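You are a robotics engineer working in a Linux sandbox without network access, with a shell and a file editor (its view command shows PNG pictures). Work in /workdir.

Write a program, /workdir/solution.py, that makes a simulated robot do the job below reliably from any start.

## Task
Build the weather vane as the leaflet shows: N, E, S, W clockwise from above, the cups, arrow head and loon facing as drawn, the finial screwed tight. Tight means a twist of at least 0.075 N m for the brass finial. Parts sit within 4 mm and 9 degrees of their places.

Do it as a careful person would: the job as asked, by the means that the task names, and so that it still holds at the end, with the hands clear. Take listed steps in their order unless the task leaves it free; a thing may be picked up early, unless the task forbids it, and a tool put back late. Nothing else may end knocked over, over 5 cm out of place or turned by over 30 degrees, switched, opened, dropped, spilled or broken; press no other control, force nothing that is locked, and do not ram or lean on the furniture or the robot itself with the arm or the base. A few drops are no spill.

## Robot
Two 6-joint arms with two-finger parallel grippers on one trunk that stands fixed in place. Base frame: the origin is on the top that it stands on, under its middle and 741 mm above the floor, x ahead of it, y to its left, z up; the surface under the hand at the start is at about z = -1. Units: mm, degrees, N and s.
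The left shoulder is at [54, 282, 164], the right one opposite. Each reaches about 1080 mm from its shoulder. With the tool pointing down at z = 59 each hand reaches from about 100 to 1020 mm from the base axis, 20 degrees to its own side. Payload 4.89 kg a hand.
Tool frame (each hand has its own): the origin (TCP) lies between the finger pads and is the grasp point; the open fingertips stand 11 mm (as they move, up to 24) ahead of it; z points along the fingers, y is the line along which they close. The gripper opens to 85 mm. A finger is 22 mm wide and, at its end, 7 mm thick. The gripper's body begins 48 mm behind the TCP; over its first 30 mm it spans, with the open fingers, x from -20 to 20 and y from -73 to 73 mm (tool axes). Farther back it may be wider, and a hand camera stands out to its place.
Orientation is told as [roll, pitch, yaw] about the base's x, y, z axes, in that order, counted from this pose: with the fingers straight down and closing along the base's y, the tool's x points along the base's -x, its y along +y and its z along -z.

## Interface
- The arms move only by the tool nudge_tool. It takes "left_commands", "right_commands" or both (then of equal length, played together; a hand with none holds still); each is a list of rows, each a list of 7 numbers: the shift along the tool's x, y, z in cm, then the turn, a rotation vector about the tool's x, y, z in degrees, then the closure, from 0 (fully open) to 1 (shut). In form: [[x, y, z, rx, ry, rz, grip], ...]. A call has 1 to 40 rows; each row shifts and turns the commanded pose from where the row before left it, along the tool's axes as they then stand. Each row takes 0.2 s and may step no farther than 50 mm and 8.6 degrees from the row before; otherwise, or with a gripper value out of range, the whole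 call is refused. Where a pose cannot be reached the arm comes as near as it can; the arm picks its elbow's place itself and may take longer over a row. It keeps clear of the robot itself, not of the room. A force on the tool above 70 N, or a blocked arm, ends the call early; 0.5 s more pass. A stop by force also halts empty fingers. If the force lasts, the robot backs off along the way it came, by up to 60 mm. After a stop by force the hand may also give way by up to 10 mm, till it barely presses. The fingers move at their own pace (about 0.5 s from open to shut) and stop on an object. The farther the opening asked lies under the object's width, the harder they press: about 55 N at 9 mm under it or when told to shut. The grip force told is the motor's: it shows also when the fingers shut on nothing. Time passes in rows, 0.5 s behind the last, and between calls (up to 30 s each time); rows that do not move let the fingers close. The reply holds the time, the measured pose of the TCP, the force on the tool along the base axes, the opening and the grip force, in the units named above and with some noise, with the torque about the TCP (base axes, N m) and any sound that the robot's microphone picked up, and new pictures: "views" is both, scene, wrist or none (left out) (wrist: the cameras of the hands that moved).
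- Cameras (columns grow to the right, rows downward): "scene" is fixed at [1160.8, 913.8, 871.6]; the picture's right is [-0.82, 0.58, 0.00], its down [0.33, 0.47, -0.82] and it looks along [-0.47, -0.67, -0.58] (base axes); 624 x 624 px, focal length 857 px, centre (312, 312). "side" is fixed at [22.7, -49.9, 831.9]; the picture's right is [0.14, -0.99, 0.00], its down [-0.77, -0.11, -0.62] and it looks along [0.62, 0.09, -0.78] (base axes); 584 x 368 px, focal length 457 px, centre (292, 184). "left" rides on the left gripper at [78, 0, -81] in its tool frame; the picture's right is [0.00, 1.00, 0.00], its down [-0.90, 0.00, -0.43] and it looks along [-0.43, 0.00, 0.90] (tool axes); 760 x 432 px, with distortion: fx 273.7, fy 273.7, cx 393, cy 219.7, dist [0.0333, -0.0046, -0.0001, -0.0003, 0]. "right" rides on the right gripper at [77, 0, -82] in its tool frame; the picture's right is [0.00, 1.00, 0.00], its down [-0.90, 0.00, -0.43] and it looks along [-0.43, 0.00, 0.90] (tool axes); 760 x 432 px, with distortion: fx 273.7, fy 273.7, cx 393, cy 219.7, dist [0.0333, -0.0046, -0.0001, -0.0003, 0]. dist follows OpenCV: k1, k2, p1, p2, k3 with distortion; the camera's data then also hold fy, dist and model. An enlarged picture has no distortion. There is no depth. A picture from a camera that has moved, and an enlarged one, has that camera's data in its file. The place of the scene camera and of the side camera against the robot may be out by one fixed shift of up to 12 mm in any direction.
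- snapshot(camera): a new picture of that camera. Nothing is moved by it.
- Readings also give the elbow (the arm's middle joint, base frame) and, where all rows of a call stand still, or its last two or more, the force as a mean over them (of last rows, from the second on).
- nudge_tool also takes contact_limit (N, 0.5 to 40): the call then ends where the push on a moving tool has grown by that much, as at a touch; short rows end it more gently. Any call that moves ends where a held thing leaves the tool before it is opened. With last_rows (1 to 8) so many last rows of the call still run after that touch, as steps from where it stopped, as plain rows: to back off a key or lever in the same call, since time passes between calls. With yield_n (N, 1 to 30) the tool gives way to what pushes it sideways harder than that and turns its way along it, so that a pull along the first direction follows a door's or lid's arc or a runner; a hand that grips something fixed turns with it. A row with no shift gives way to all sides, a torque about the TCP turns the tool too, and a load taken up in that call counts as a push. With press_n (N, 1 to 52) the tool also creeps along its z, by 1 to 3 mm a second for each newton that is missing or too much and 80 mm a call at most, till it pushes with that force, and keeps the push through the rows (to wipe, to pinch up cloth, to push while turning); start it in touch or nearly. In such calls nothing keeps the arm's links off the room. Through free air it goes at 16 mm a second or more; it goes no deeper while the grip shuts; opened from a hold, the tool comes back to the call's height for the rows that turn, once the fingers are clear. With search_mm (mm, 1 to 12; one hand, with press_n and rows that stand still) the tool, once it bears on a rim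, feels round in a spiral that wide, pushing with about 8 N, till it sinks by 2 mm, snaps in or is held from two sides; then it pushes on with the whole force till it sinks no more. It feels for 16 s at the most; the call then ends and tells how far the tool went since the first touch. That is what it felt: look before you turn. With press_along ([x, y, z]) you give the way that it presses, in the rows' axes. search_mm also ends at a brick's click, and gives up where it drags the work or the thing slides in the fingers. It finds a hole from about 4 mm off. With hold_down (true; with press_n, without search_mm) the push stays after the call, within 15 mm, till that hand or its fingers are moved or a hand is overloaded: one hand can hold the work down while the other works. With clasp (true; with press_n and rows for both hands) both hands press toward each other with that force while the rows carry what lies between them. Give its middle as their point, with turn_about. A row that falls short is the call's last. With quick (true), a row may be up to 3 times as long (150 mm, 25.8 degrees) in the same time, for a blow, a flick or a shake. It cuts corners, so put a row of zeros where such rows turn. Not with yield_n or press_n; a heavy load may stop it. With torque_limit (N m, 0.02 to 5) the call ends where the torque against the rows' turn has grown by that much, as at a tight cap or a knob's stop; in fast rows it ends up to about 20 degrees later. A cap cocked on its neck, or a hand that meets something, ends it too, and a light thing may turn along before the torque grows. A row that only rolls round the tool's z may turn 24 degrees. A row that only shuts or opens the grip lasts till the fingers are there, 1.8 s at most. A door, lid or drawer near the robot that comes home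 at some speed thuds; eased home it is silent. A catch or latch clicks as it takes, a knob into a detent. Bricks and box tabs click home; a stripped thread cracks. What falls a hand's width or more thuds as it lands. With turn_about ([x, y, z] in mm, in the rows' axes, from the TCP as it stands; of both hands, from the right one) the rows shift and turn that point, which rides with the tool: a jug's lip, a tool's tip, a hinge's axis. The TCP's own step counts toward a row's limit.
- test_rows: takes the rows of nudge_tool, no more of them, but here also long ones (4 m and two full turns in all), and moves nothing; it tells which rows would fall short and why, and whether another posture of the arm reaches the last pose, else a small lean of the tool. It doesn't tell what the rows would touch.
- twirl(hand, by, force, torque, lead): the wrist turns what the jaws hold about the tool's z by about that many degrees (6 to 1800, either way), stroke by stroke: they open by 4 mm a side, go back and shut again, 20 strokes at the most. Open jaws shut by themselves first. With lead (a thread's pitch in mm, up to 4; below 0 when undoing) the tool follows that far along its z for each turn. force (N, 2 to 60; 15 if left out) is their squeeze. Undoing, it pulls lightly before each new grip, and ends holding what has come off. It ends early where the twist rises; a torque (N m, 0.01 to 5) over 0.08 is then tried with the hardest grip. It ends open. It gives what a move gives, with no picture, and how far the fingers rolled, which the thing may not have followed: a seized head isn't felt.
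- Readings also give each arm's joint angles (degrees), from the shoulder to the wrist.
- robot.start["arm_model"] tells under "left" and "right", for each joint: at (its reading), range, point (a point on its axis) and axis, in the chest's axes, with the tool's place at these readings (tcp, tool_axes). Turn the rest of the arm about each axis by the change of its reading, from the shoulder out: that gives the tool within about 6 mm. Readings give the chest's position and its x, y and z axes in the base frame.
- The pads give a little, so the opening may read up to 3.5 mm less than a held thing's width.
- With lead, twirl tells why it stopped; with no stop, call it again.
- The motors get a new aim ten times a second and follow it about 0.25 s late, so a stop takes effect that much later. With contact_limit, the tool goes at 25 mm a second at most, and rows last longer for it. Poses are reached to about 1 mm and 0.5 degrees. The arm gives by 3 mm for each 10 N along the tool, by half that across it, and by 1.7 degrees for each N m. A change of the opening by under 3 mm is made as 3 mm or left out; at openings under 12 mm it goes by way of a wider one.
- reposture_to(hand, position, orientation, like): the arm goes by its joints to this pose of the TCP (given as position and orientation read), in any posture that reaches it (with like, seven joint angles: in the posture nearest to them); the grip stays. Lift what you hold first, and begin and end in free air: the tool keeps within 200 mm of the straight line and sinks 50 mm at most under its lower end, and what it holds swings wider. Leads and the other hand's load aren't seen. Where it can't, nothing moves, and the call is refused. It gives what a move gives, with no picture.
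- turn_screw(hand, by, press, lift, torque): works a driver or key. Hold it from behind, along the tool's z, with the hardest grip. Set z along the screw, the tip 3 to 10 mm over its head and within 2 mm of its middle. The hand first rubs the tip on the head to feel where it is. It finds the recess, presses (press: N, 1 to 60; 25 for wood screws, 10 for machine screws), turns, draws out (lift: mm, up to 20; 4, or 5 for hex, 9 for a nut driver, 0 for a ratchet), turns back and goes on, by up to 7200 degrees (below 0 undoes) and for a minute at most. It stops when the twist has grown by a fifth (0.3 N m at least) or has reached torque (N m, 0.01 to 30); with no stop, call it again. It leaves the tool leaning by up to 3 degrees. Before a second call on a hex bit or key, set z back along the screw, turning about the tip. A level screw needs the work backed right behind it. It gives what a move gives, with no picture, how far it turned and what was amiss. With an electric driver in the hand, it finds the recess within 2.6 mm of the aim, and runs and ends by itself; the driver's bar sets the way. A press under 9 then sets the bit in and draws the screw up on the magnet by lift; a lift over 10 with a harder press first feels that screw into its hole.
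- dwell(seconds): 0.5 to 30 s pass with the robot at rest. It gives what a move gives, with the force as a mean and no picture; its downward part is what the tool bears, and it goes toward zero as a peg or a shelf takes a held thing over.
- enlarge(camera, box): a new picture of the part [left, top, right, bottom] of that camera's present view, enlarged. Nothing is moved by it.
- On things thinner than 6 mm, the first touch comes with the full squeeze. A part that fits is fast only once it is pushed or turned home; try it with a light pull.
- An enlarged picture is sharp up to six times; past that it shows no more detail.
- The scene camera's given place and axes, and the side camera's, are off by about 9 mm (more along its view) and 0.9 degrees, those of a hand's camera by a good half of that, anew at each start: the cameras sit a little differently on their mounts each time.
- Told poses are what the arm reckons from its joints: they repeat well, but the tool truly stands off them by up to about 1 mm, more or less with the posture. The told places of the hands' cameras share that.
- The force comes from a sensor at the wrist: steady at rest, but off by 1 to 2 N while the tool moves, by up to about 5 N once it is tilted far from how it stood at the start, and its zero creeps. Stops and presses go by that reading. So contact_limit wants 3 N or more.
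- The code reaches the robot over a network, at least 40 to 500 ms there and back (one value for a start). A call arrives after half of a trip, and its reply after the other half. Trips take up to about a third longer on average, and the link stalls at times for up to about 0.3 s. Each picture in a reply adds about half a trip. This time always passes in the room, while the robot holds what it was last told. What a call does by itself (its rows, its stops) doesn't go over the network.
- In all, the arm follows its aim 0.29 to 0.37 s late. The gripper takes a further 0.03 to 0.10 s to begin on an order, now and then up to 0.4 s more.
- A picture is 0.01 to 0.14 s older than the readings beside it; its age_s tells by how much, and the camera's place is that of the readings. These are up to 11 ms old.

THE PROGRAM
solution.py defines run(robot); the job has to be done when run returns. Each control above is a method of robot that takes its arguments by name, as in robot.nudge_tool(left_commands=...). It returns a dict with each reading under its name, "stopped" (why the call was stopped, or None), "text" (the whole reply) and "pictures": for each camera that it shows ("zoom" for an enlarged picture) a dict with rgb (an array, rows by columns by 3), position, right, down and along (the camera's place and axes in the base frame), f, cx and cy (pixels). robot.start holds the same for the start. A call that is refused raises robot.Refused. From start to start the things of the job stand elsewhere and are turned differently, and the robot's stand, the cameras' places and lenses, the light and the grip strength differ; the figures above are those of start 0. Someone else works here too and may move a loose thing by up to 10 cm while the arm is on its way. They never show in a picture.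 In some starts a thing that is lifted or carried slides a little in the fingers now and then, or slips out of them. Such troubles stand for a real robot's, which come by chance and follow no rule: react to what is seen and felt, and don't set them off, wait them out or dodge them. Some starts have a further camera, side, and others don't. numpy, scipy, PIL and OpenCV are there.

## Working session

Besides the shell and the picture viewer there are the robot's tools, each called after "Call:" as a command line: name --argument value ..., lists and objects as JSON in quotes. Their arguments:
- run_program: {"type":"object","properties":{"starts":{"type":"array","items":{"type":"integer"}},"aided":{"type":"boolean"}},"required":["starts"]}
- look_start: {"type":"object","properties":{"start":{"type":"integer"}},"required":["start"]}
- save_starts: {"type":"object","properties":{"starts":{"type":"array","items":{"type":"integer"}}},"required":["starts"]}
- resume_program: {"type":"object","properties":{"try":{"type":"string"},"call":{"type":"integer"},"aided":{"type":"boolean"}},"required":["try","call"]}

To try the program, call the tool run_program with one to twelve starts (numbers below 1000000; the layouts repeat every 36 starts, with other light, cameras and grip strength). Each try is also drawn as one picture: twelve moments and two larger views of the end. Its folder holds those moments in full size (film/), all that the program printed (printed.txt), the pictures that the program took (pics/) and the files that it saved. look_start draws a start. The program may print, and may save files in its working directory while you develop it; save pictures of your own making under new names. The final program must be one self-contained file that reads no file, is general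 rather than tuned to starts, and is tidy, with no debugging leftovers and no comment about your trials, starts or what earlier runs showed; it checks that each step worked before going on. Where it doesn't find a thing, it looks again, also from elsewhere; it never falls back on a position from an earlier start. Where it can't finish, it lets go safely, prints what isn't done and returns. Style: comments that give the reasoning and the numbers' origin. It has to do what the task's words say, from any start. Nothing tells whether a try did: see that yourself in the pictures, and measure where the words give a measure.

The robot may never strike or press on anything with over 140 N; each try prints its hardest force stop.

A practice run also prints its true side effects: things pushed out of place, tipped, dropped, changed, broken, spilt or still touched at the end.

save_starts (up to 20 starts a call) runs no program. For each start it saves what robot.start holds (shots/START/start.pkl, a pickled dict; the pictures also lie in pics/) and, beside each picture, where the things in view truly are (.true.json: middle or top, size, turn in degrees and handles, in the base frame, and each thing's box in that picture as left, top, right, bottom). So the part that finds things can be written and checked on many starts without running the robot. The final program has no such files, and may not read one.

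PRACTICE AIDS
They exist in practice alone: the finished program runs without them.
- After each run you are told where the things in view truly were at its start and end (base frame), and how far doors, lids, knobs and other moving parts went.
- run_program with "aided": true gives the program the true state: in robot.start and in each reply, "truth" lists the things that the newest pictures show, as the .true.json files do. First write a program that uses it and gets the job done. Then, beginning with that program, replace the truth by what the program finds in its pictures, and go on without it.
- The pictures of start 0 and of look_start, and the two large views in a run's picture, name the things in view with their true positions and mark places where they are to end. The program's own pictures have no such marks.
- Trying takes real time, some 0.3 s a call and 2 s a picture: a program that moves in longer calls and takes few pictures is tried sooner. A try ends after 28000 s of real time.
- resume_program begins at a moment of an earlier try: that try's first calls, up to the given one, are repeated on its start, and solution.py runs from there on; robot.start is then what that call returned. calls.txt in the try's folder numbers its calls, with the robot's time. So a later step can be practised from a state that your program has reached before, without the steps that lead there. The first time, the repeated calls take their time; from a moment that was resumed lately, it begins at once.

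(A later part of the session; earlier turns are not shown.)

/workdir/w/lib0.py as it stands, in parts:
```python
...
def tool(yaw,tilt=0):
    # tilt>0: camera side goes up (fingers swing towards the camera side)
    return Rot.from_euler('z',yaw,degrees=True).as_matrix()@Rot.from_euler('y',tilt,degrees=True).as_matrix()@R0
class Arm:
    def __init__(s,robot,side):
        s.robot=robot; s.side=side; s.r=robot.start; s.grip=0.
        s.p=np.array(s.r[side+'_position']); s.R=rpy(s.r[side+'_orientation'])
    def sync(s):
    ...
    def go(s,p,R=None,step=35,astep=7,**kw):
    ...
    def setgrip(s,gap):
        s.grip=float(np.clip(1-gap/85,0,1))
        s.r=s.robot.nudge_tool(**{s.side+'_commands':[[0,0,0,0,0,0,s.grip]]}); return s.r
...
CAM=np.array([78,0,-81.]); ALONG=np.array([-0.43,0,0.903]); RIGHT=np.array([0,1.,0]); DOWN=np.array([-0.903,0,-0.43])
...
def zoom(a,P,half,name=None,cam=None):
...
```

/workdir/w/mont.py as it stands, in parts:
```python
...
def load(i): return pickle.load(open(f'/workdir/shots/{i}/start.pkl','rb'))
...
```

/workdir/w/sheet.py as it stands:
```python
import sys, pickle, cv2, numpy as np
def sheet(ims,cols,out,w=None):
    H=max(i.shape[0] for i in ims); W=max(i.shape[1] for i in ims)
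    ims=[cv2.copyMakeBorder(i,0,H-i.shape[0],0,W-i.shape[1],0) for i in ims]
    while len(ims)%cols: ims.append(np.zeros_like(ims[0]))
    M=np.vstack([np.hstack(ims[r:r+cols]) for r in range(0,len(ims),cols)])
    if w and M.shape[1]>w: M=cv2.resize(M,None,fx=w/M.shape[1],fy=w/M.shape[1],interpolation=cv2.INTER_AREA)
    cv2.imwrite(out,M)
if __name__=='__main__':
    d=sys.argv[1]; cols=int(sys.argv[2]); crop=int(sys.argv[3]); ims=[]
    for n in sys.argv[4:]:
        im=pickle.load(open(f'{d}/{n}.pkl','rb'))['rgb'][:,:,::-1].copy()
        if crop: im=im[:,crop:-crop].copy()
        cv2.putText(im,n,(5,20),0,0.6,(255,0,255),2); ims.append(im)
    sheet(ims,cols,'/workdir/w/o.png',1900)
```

View /workdir/w/o.png

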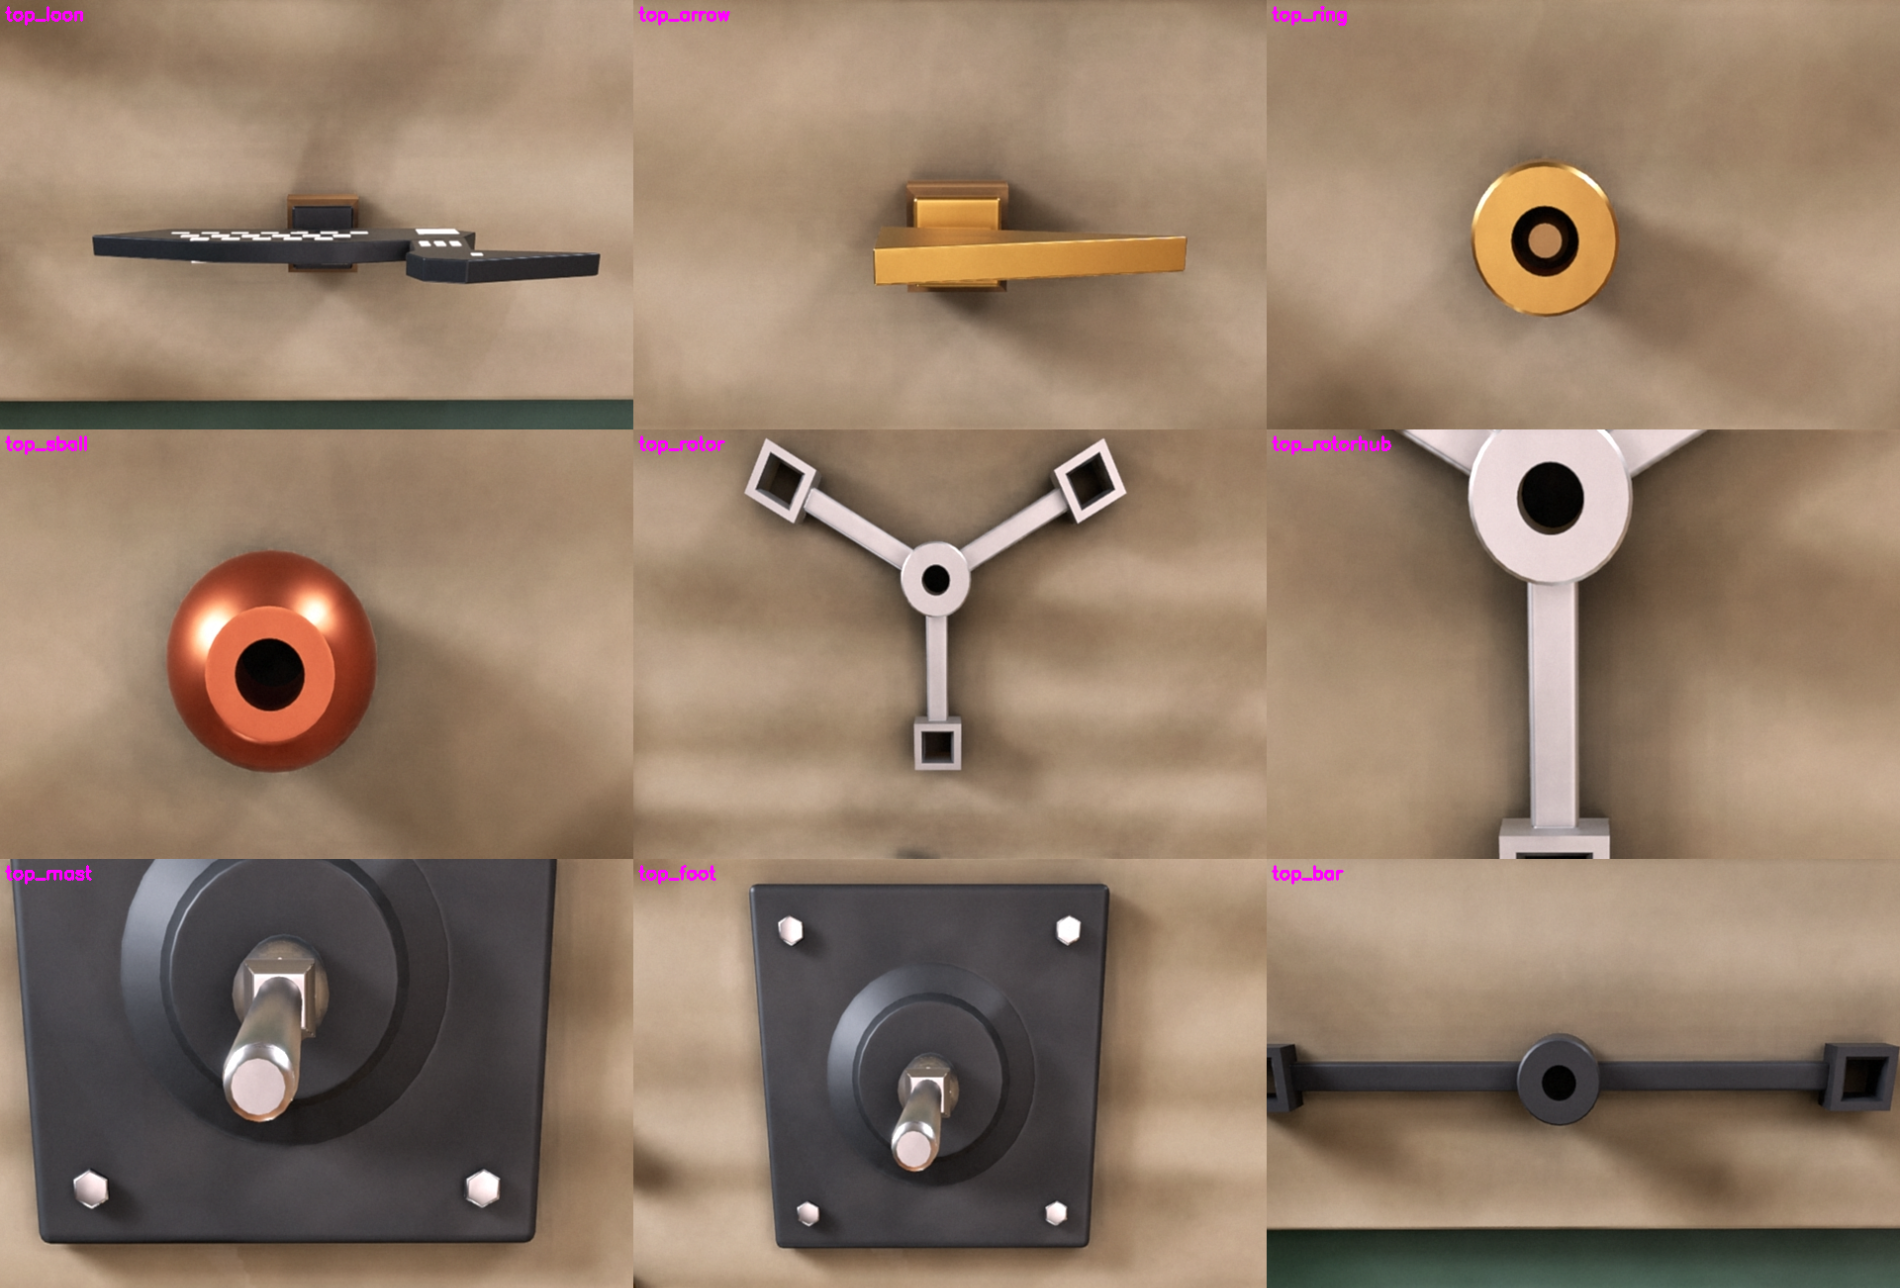

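View /workdir/w/g.png

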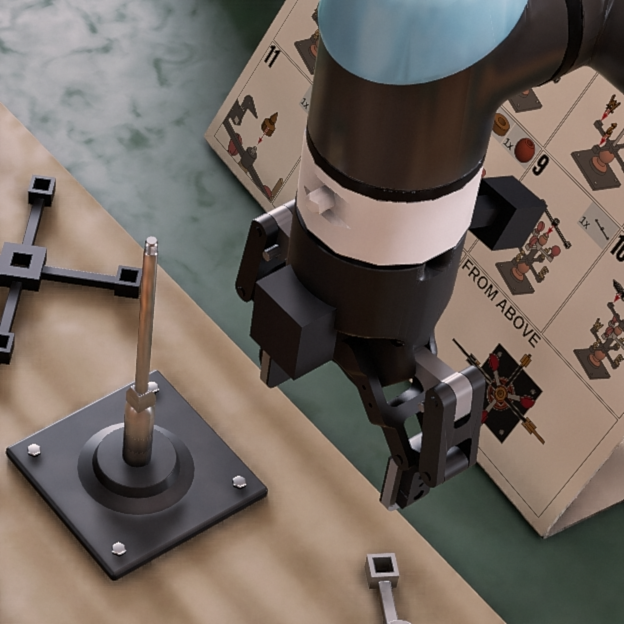

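```bash
cd /workdir; cat w/lib0.py > solution.py; cat >> solution.py <<'E'
def run(robot):
    T=robot.start['truth']; f=T[0]; s=f['size'][2]/225; a=np.radians(f['yaw']-90); z0=f['foot_top_z'][0]; y0=f['yaw']-90
    B=lambda u,v,z: np.array([f['centre'][0]+s*(u*np.cos(a)-v*np.sin(a)),f['centre'][1]+s*(u*np.sin(a)+v*np.cos(a)),z0+z])
    L=Arm(robot,'left'); Rr=Arm(robot,'right')
    def view(A,P,yaw,tilt,d,half,name,k=0.0):
        R=tool(y0+yaw,tilt)
        dirn=R@(ALONG+k*DOWN); dirn/=np.linalg.norm(dirn)
        p=P-dirn*d-R@CAM
        A.go(p,R); zoom(A,P,half,name)
    # gripper seen from the other hand: left hand stands vertical with its y along base y, right hand looks along +y
    L.go([560,200,330],tool(0)); Rr.go([560,-250,380])
    view(Rr,np.array([540,200,410.]),90,-65,400,130,'gripL_side')
    L.go([560,200,330],tool(90)); zoom(Rr,np.array([560,200,410.]),130,'gripL_front')
    L.setgrip(20); zoom(Rr,np.array([560,200,400.]),100,'gripL_front20')
    zoom(L,L.p,45,'own20')
    L.setgrip(0); zoom(Rr,np.array([560,200,350.]),45,'gripL_front0')
    zoom(L,L.p,45,'own0')
    L.setgrip(85); zoom(L,L.p,45,'own85')
    L.go([560,400,330],tool(0))
    view(Rr,B(0,0,190),90,-65,220,45,'mast_top')
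    zoom(Rr,B(0,0,215),20,'mast_tip')
    zoom(Rr,B(0,0,100),130,'mast_all')
    view(Rr,B(0,0,60),90,-35,260,55,'mast_low')
    Rr.go(Rr.p+[0,0,100])
    Rr.go([560,-300,300],tool(0))
    for nm,u,v,z,half in [('W',-76,-370,30,32),('N',0,-370,30,32),('S',77,-370,30,32),('E',155,-370,30,32),('skirt',145,-278,10,30),('ball',145,-192,20,30),('sleeve',73,-259,25,32),('finial',72,-122,15,25)]:
        view(Rr,B(u,v,z),0,-15,260,half,'side_'+nm,0.3)
    for nm,u,v,z,half in [('cup3',72,375,30,32),('loon',150,310,30,45),('arrow',150,190,25,32),('ring',67,279,12,22),('sball',67,193,15,25),('rotor',-30,201,10,50)]:
        view(L,B(u,v,z),0,-15,260,half,'side_'+nm,0.3)
    L.go(L.p+[0,0,100])
    view(L,B(72,375,30),-90,-15,260,32,'side2_cup3',0.3)
    view(L,B(154,0,10),-90,-15,260,50,'side2_bar',0.3)
E
```

```text
(no output)
```

Call:
run_program --starts '[18]' --aided true

```text
start 18: the program ran to its end; ended at 60 s after 56 calls; force stops 0; side effects: none; picture: runs/006_start18/film.png
truly, at the start (base frame, mm): weather vane foot middle [502.0, 61.0, 117.0], turned 90.0 degrees; copper rain skirt middle [645.0, -219.0, 15.0], turned 90.0 degrees; large copper ball middle [645.0, -133.0, 24.0], turned 90.0 degrees; compass cross middle [463.0, -132.0, 12.0], turned 135.0 degrees; mast sleeve middle [573.0, -200.0, 29.0], turned 90.0 degrees; cup rotor middle [463.0, 263.0, 16.0], turned 90.0 degrees; small copper ball middle [570.0, 253.0, 18.0], turned 90.0 degrees; brass thrust ring middle [571.0, 339.0, 17.0], turned 90.0 degrees; vane bar middle [656.0, 60.0, 16.0], turned 90.0 degrees; north letter middle [500.0, -310.0, 32.0], turned 90.0 degrees; east letter middle [654.0, -311.0, 32.0], turned 90.0 degrees; south letter middle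 [577.0, -310.0, 32.0], turned 90.0 degrees; west letter middle [423.0, -309.0, 32.0], turned 90.0 degrees; wind cup middle [429.0, 436.0, 32.0], turned 90.0 degrees; wind cup middle [501.0, 436.0, 32.0], turned 90.0 degrees; wind cup middle [574.0, 435.0, 32.0], turned 90.0 degrees
truly, at the end (base frame, mm): weather vane foot middle [502.0, 61.0, 117.0], turned 90.0 degrees; copper rain skirt middle [645.0, -219.0, 15.0], turned 90.0 degrees; large copper ball middle [645.0, -133.0, 24.0], turned 90.0 degrees; compass cross middle [463.0, -132.0, 12.0], turned 135.0 degrees; mast sleeve middle [573.0, -200.0, 29.0], turned 90.0 degrees; cup rotor middle [463.0, 263.0, 16.0], turned 90.0 degrees; small copper ball middle [570.0, 253.0, 18.0], turned 90.0 degrees; brass thrust ring middle [571.0, 339.0, 17.0], turned 90.0 degrees; vane bar middle [656.0, 60.0, 16.0], turned 90.0 degrees; north letter middle [500.0, -310.0, 32.0], turned 90.0 degrees; east letter middle [654.0, -311.0, 32.0], turned 90.0 degrees; south letter middle [577.0, -310.0, 32.0], turned 90.0 degrees; west letter middle [423.0, -309.0, 32.0], turned 90.0 degrees; wind cup middle [429.0, 436.0, 32.0], turned 90.0 degrees; wind cup middle [501.0, 436.0, 32.0], turned 90.0 degrees; wind cup middle [574.0, 435.0, 32.0], turned 90.0 degrees
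9 [1.8, 7.4, 0.0, 124.6, 136.0, 24.9, -85.6]
right at [502.  -54.9 171.6] err [ 0.9  -0.14 -0.46] [ 0.2  -0.33  0.27] t 22.1 [11.3, 8.3, 0.0, 117.5, 133.8, 55.6, -76.6]
right at [502.  -54.9 271.6] err [ 0.2  -0.34  0.04] [-0.2  -0.16  0.19] t 23.5 [11.5, 1.4, 0.0, 108.4, 117.7, 56.0, -76.3]
right at [ 560. -300.  300.] err [ 0.5 -0.4 -0.1] [-0.2 -0.2  0.2] t 27.0 [-1.6, 1.0, 0.0, 96.0, 97.1, 90.2, -1.8]
right at [ 304.2 -307.4  117.9] err [ 0.61  0.26 -1.13] [ 0.1  -0.1   0.23] t 29.5 [-7.1, -43.7, 0.0, 155.7, 127.0, 88.0, -7.0]
right at [ 379.9 -307.4  117.9] err [ 0.85 -0.14 -1.03] [0.1  0.2  0.23] t 31.1 [-5.0, -23.1, 0.0, 148.9, 140.6, 88.6, -5.0]
right at [ 456.5 -307.4  117.9] err [ 1.29 -0.04 -0.83] [-0.   0.3  0.2] t 32.6 [-3.8, -8.6, 0.0, 139.8, 145.9, 89.0, -3.8]
right at [ 534.2 -307.4  117.9] err [ 1.44  0.36 -0.43] [0.1  0.2  0.23] t 34.0 [-3.0, 2.6, 0.0, 129.4, 146.8, 89.1, -3.1]
right at [ 524.2 -215.8   97.9] err [ 0.29  0.36 -0.23] [-0.1   0.1   0.07] t 35.5 [9.7, 8.0, 0.0, 127.4, 150.0, 92.6, 9.3]
right at [ 524.2 -130.1  107.9] err [-0.01  0.25 -1.23] [-0.1   0.1   0.17] t 36.9 [20.2, 12.2, 0.0, 119.9, 146.1, 95.1, 19.4]
right at [ 452.5 -196.8  112.9] err [ 1.27 -0.15 -0.73] [0.19 0.   0.15] t 38.4 [14.2, -1.0, 0.0, 134.2, 147.8, 93.4, 13.6]
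right at [451.5 -60.5 102.9] err [ 0.67 -0.04 -0.93] [-0.1  -0.1  -0.03] t 40.0 [31.6, 11.5, 0.0, 121.4, 145.8, 98.0, 30.8]
left at [451.5 434.3 117.9] err [-0.13  0.07  0.27] [-0.1   0.2  -0.03] t 42.3 [-26.6, -13.5, 0.0, 142.8, 142.5, 83.3, -25.8]
left at [529.2 369.6 117.9] err [ 0.02 -0.52 -0.63] [0.1  0.5  0.03] t 43.7 [-11.9, 0.1, 0.0, 131.8, 146.2, 87.1, -11.5]
left at [529.2 250.2 112.9] err [ 0.02 -0.56 -0.43] [0.1  0.   0.13] t 45.4 [5.1, 4.9, 0.0, 128.0, 147.9, 91.5, 5.1]
left at [446.6 338.8  99.9] err [ 0.05 -0.06  0.17] [-0.19 -0.2   0.05] t 47.0 [-9.7, -9.6, 0.0, 144.2, 149.5, 87.3, -9.3]
left at [446.6 253.1 102.9] err [ 0.15 -0.34 -0.33] [0.1  0.   0.13] t 48.5 [5.8, -4.7, 0.0, 139.6, 149.9, 91.7, 5.8]
STOP stopped in row 3 (left hand): the arm was blocked (forearm on something outside); the commanded pose is now the measured one
left at [357.3 267.5 213. ] err [-0.2 -0.3  0.1] [0.1  0.   0.03] t 52.4 [4.4, -33.5, 0.0, 138.4, 121.1, 91.1, 4.5]
left at [573.7 556.5 117.9] err [ 0.02  0.22 -0.23] [-0.    0.1  -0.03] t 55.7 [-35.2, 14.3, 0.0, 108.0, 113.3, 77.9, -126.2]
left at [655.3 183.1  97.9] err [-0.42  1.15  0.07] [0.2 0.  0.1] t 59.6 [3.8, 25.0, 0.0, 98.9, 125.0, 75.3, -85.9]
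```

```bash
cd /workdir; python3 w/sheet.py runs/006_start18 3 60 gripL_side gripL_front gripL_front20 own20 own0 own85 mast_top mast_all mast_low; head -12 runs/006_start18/printed.txt
```

```text
left at [560. 200. 330.] err [ 0.2  0.2 -0.9] [ 0.1  0.2 -0. ] t 1.3 [9.6, 5.3, 0.0, 87.0, 92.1, 90.1, 9.6]
right at [ 560. -250.  380.] err [-0.2 -0.1 -0.1] [0.1 0.  0. ] t 2.6 [4.0, 2.7, 0.0, 82.4, 85.1, 89.9, 4.0]
right at [540.  -93.6 443.2] err [ 0.1  -0.29  0.27] [ 0.1  -0.13  0.03] t 6.5 [-3.3, -2.3, 0.0, 96.9, 87.7, 25.1, -97.7]
left at [560. 200. 330.] err [ 0.3  0.  -0.1] [-0.   0.2  0.2] t 9.9 [9.5, 5.3, 0.0, 86.9, 92.0, 90.0, 99.7]
left at [560. 400. 330.] err [ 0.5  0.5 -0.2] [-0.1  0.  -0.1] t 17.8 [-13.4, -1.2, 0.0, 93.7, 92.4, 89.9, -13.4]
right at [502.  -52.6 229.7] err [-0.5   0.22 -0.68] [ 0.2  -0.08 -0.08] t 19.9 [1.8, 7.4, 0.0, 124.6, 136.0, 24.9, -85.6]
right at [502.  -54.9 171.6] err [ 0.9  -0.14 -0.46] [ 0.2  -0.33  0.27] t 22.1 [11.3, 8.3, 0.0, 117.5, 133.8, 55.6, -76.6]
right at [502.  -54.9 271.6] err [ 0.2  -0.34  0.04] [-0.2  -0.16  0.19] t 23.5 [11.5, 1.4, 0.0, 108.4, 117.7, 56.0, -76.3]
right at [ 560. -300.  300.] err [ 0.5 -0.4 -0.1] [-0.2 -0.2  0.2] t 27.0 [-1.6, 1.0, 0.0, 96.0, 97.1, 90.2, -1.8]
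right at [ 304.2 -307.4  117.9] err [ 0.61  0.26 -1.13] [ 0.1  -0.1   0.23] t 29.5 [-7.1, -43.7, 0.0, 155.7, 127.0, 88.0, -7.0]
right at [ 379.9 -307.4  117.9] err [ 0.85 -0.14 -1.03] [0.1  0.2  0.23] t 31.1 [-5.0, -23.1, 0.0, 148.9, 140.6, 88.6, -5.0]
right at [ 456.5 -307.4  117.9] err [ 1.29 -0.04 -0.83] [-0.   0.3  0.2] t 32.6 [-3.8, -8.6, 0.0, 139.8, 145.9, 89.0, -3.8]
```

View /workdir/w/o.png

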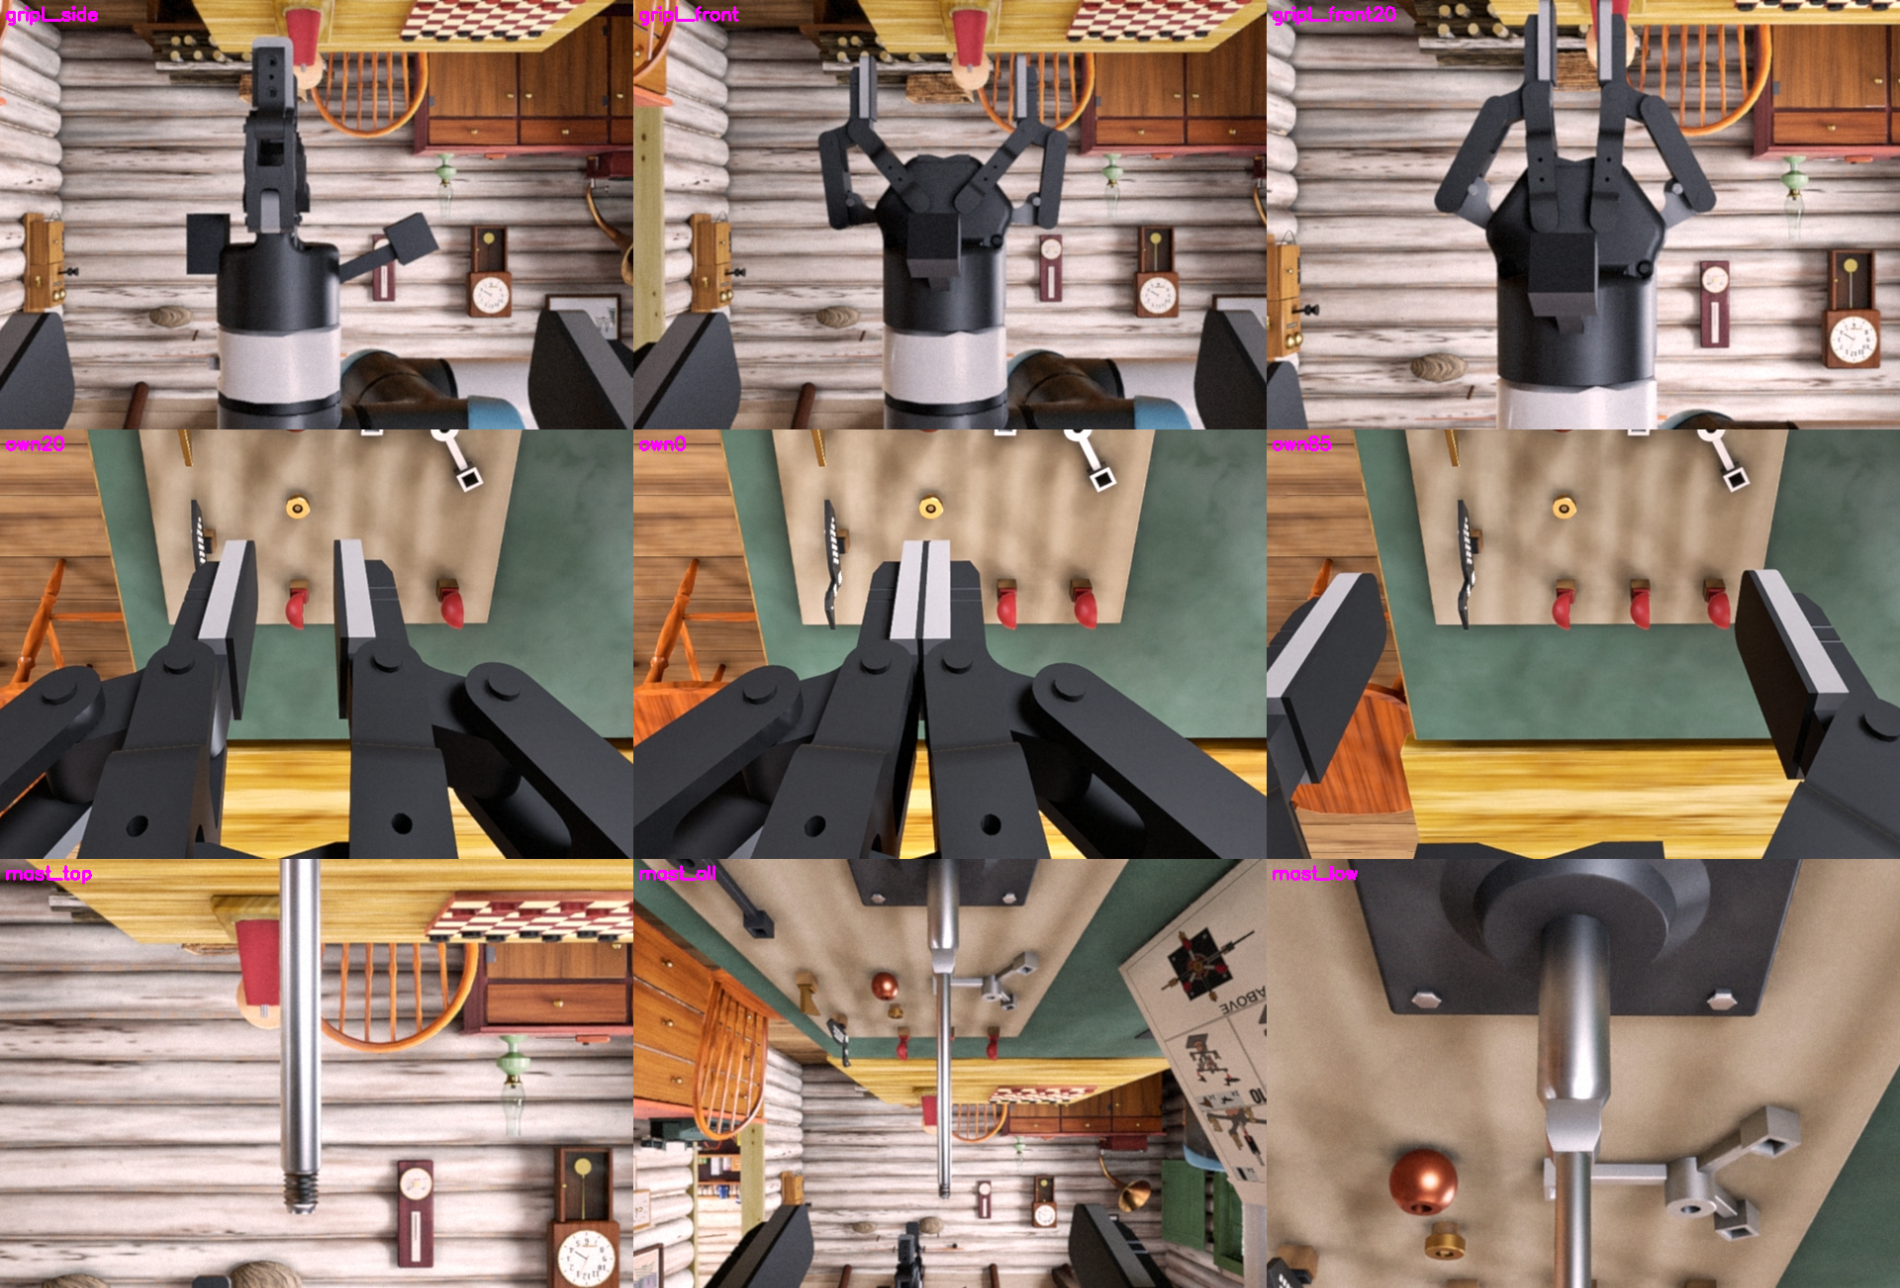

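```bash
cd /workdir; cat > w/orth.py <<'E'
import pickle, numpy as np, cv2
from sheet import sheet
def orth(pic,O,U,V,ur,vr,k,grid=5,lab=10,name=''):
    O,U,V=[np.array(x,float) for x in (O,U,V)]
    u=np.arange(ur[0],ur[1],1/k); v=np.arange(vr[1],vr[0],-1/k)
    P=O+u[None,:,None]*U+v[:,None,None]*V-pic['position']
    z=P@pic['along']; x=pic['cx']+pic['f']*(P@pic['right'])/z-.5; y=pic['cy']+pic['f']*(P@pic['down'])/z-.5
    im=cv2.remap(pic['rgb'][:,:,::-1].copy(),x.astype('f4'),y.astype('f4'),cv2.INTER_CUBIC)
    im=(255*(im/255.)**0.75).astype('u1')
    ov=im.copy()
    for a in np.arange(np.ceil(ur[0]/grid)*grid,ur[1],grid):
        X=int(round((a-ur[0])*k)); cv2.line(ov,(X,0),(X,im.shape[0]),(255,255,0) if a%lab else (0,255,0),1)
    for a in np.arange(np.ceil(vr[0]/grid)*grid,vr[1],grid):
        Y=int(round((vr[1]-a)*k)); cv2.line(ov,(0,Y),(im.shape[1],Y),(255,255,0) if a%lab else (0,255,0),1)
    im=cv2.addWeighted(im,.7,ov,.3,0)
    for a in np.arange(np.ceil(ur[0]/lab)*lab,ur[1],lab): cv2.putText(im,'%d'%a,(int((a-ur[0])*k)-8,im.shape[0]-4),0,.42,(0,255,255),1)
    for a in np.arange(np.ceil(vr[0]/lab)*lab,vr[1],lab): cv2.putText(im,'%d'%a,(2,int((vr[1]-a)*k)+4),0,.42,(0,255,255),1)
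    cv2.putText(im,name,(30,16),0,.55,(255,0,255),2)
    return im
def ld(d,n): return pickle.load(open(f'/workdir/runs/{d}/{n}.pkl','rb'))
E
cd w; cat > m1.py <<'E'
from orth import *
d='006_start18'
ims=[orth(ld(d,'gripL_side'),[560,200,330],[-1,0,0],[0,0,1],(-80,120),(-30,210),3.2,10,20,'x right'),
orth(ld(d,'gripL_front'),[560,200,330],[-1,0,0],[0,0,1],(-100,100),(-30,210),3.2,10,20,'open'),
orth(ld(d,'gripL_front20'),[560,200,330],[-1,0,0],[0,0,1],(-100,100),(-30,210),3.2,10,20,'20')]
sheet(ims,3,'o.png')
E
python3 m1.py
```

```text
(no output)
```

View /workdir/w/o.png

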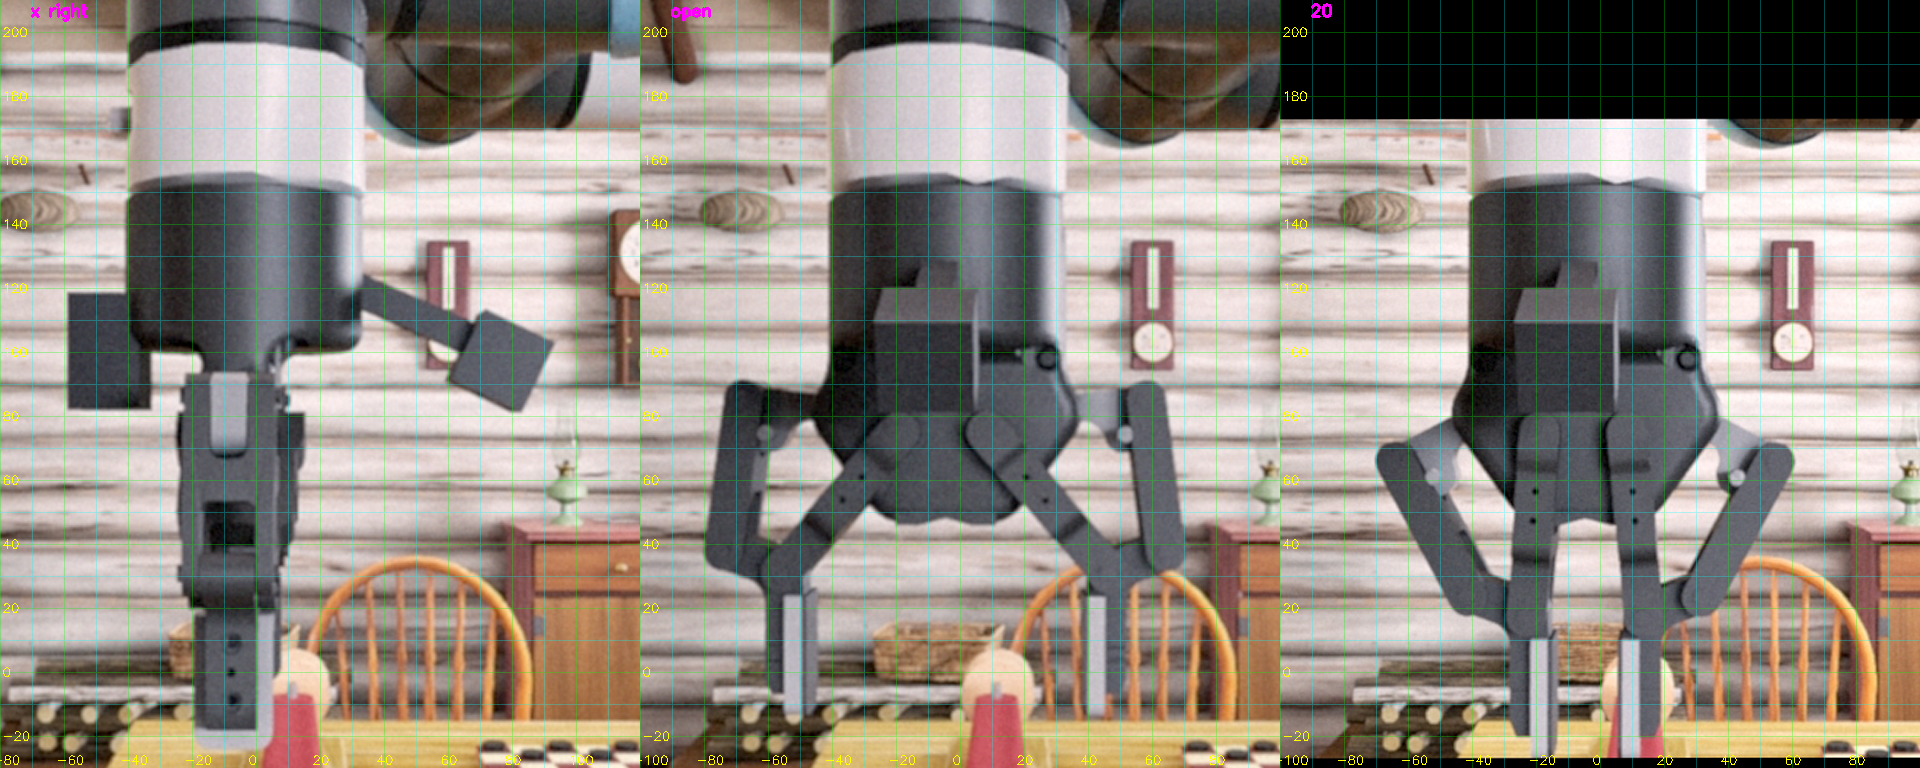

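```bash
cd /workdir/w
cat > m2.py <<'E'
from orth import *
d='006_start18'; z0=5
I=[]
for n,x,y,h in [('W',423,-309,0),('N',500,-310,0),('S',577,-310,0),('E',654,-311,0)]:
    I.append(orth(ld(d,'side_'+n),[x-3,y,z0],[0,1,0],[0,0,1],(-25,25),(-10,58),9,5,10,n))
for n,x,y in [('skirt',645,-219),('ball',645,-133),('sleeve',573,-200),('finial',573,-62)]:
    I.append(orth(ld(d,'side_'+n),[x,y,z0],[0,1,0],[0,0,1],(-31,31),(-25,60),7.2,5,10,n))
sheet(I,4,'o.png')
E
python3 m2.py
```

```text
(no output)
```

View /workdir/w/o.png

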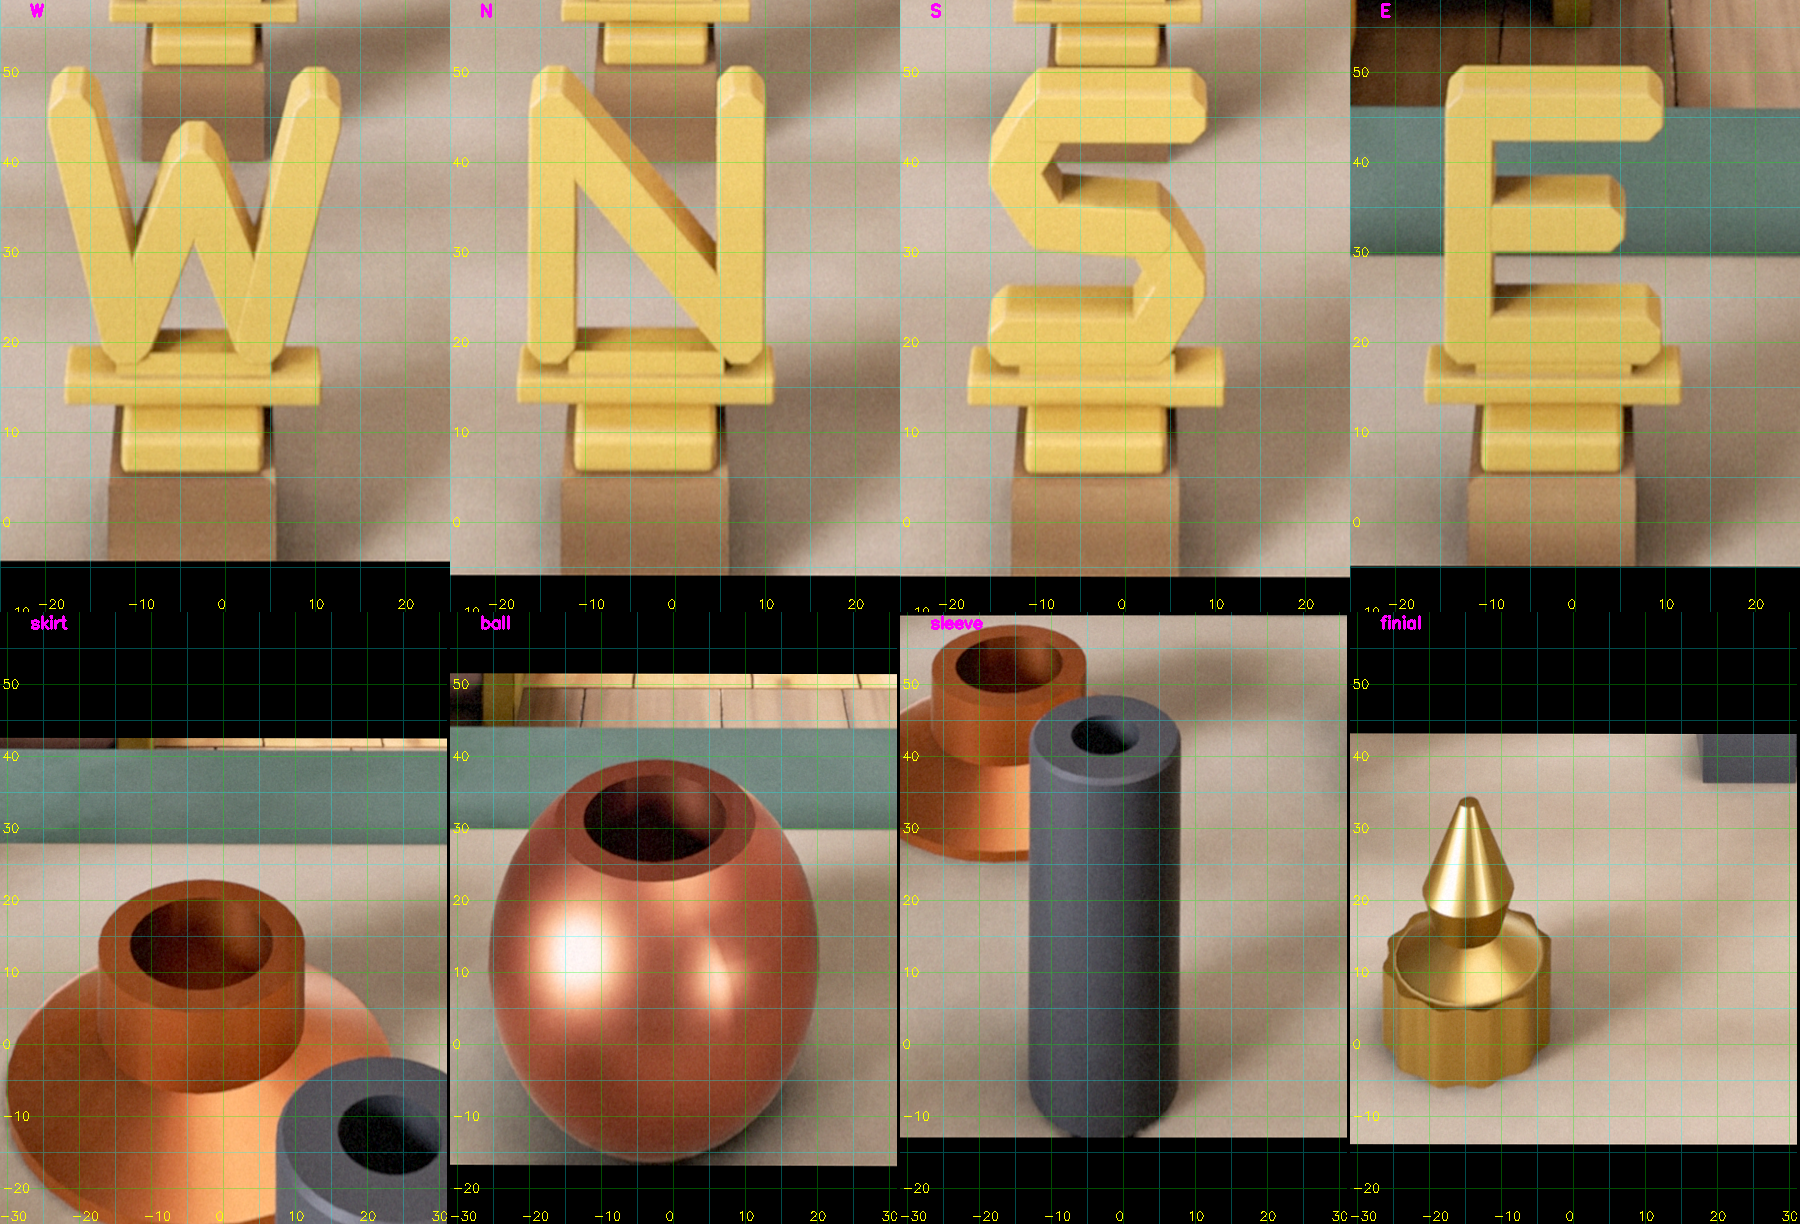

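```bash
cd /workdir/w; cat > m2.py <<'E'
from orth import *
d='006_start18'; z0=5
I=[]
I.append(orth(ld(d,'side_loon'),[652,371,z0],[0,1,0],[0,0,1],(-55,55),(-10,75),8,5,10,'loon'))
I.append(orth(ld(d,'side_arrow'),[652,245,z0],[0,1,0],[0,0,1],(-30,50),(-10,60),9,5,10,'arrow'))
sheet(I,2,'o1.png')
I=[]
I.append(orth(ld(d,'side_cup3'),[574,435,z0],[0,1,0],[0,0,1],(-25,25),(-10,62),9,5,10,'cup'))
I.append(orth(ld(d,'side2_cup3'),[574,435,z0],[1,0,0],[0,0,1],(-25,25),(-10,62),9,5,10,'cup'))
I.append(orth(ld(d,'side_ring'),[571,339,z0],[0,1,0],[0,0,1],(-25,25),(-15,40),9,5,10,'ring'))
I.append(orth(ld(d,'mast_tip'),[502,61,z0],[1,0,0],[0,0,1],(-12,12),(200,235),18,1,5,'tip'))
sheet(I,4,'o2.png')
sheet([cv2.imread('o1.png'),cv2.imread('o2.png')],1,'o.png')
E
python3 m2.py
```

```text
(no output)
```

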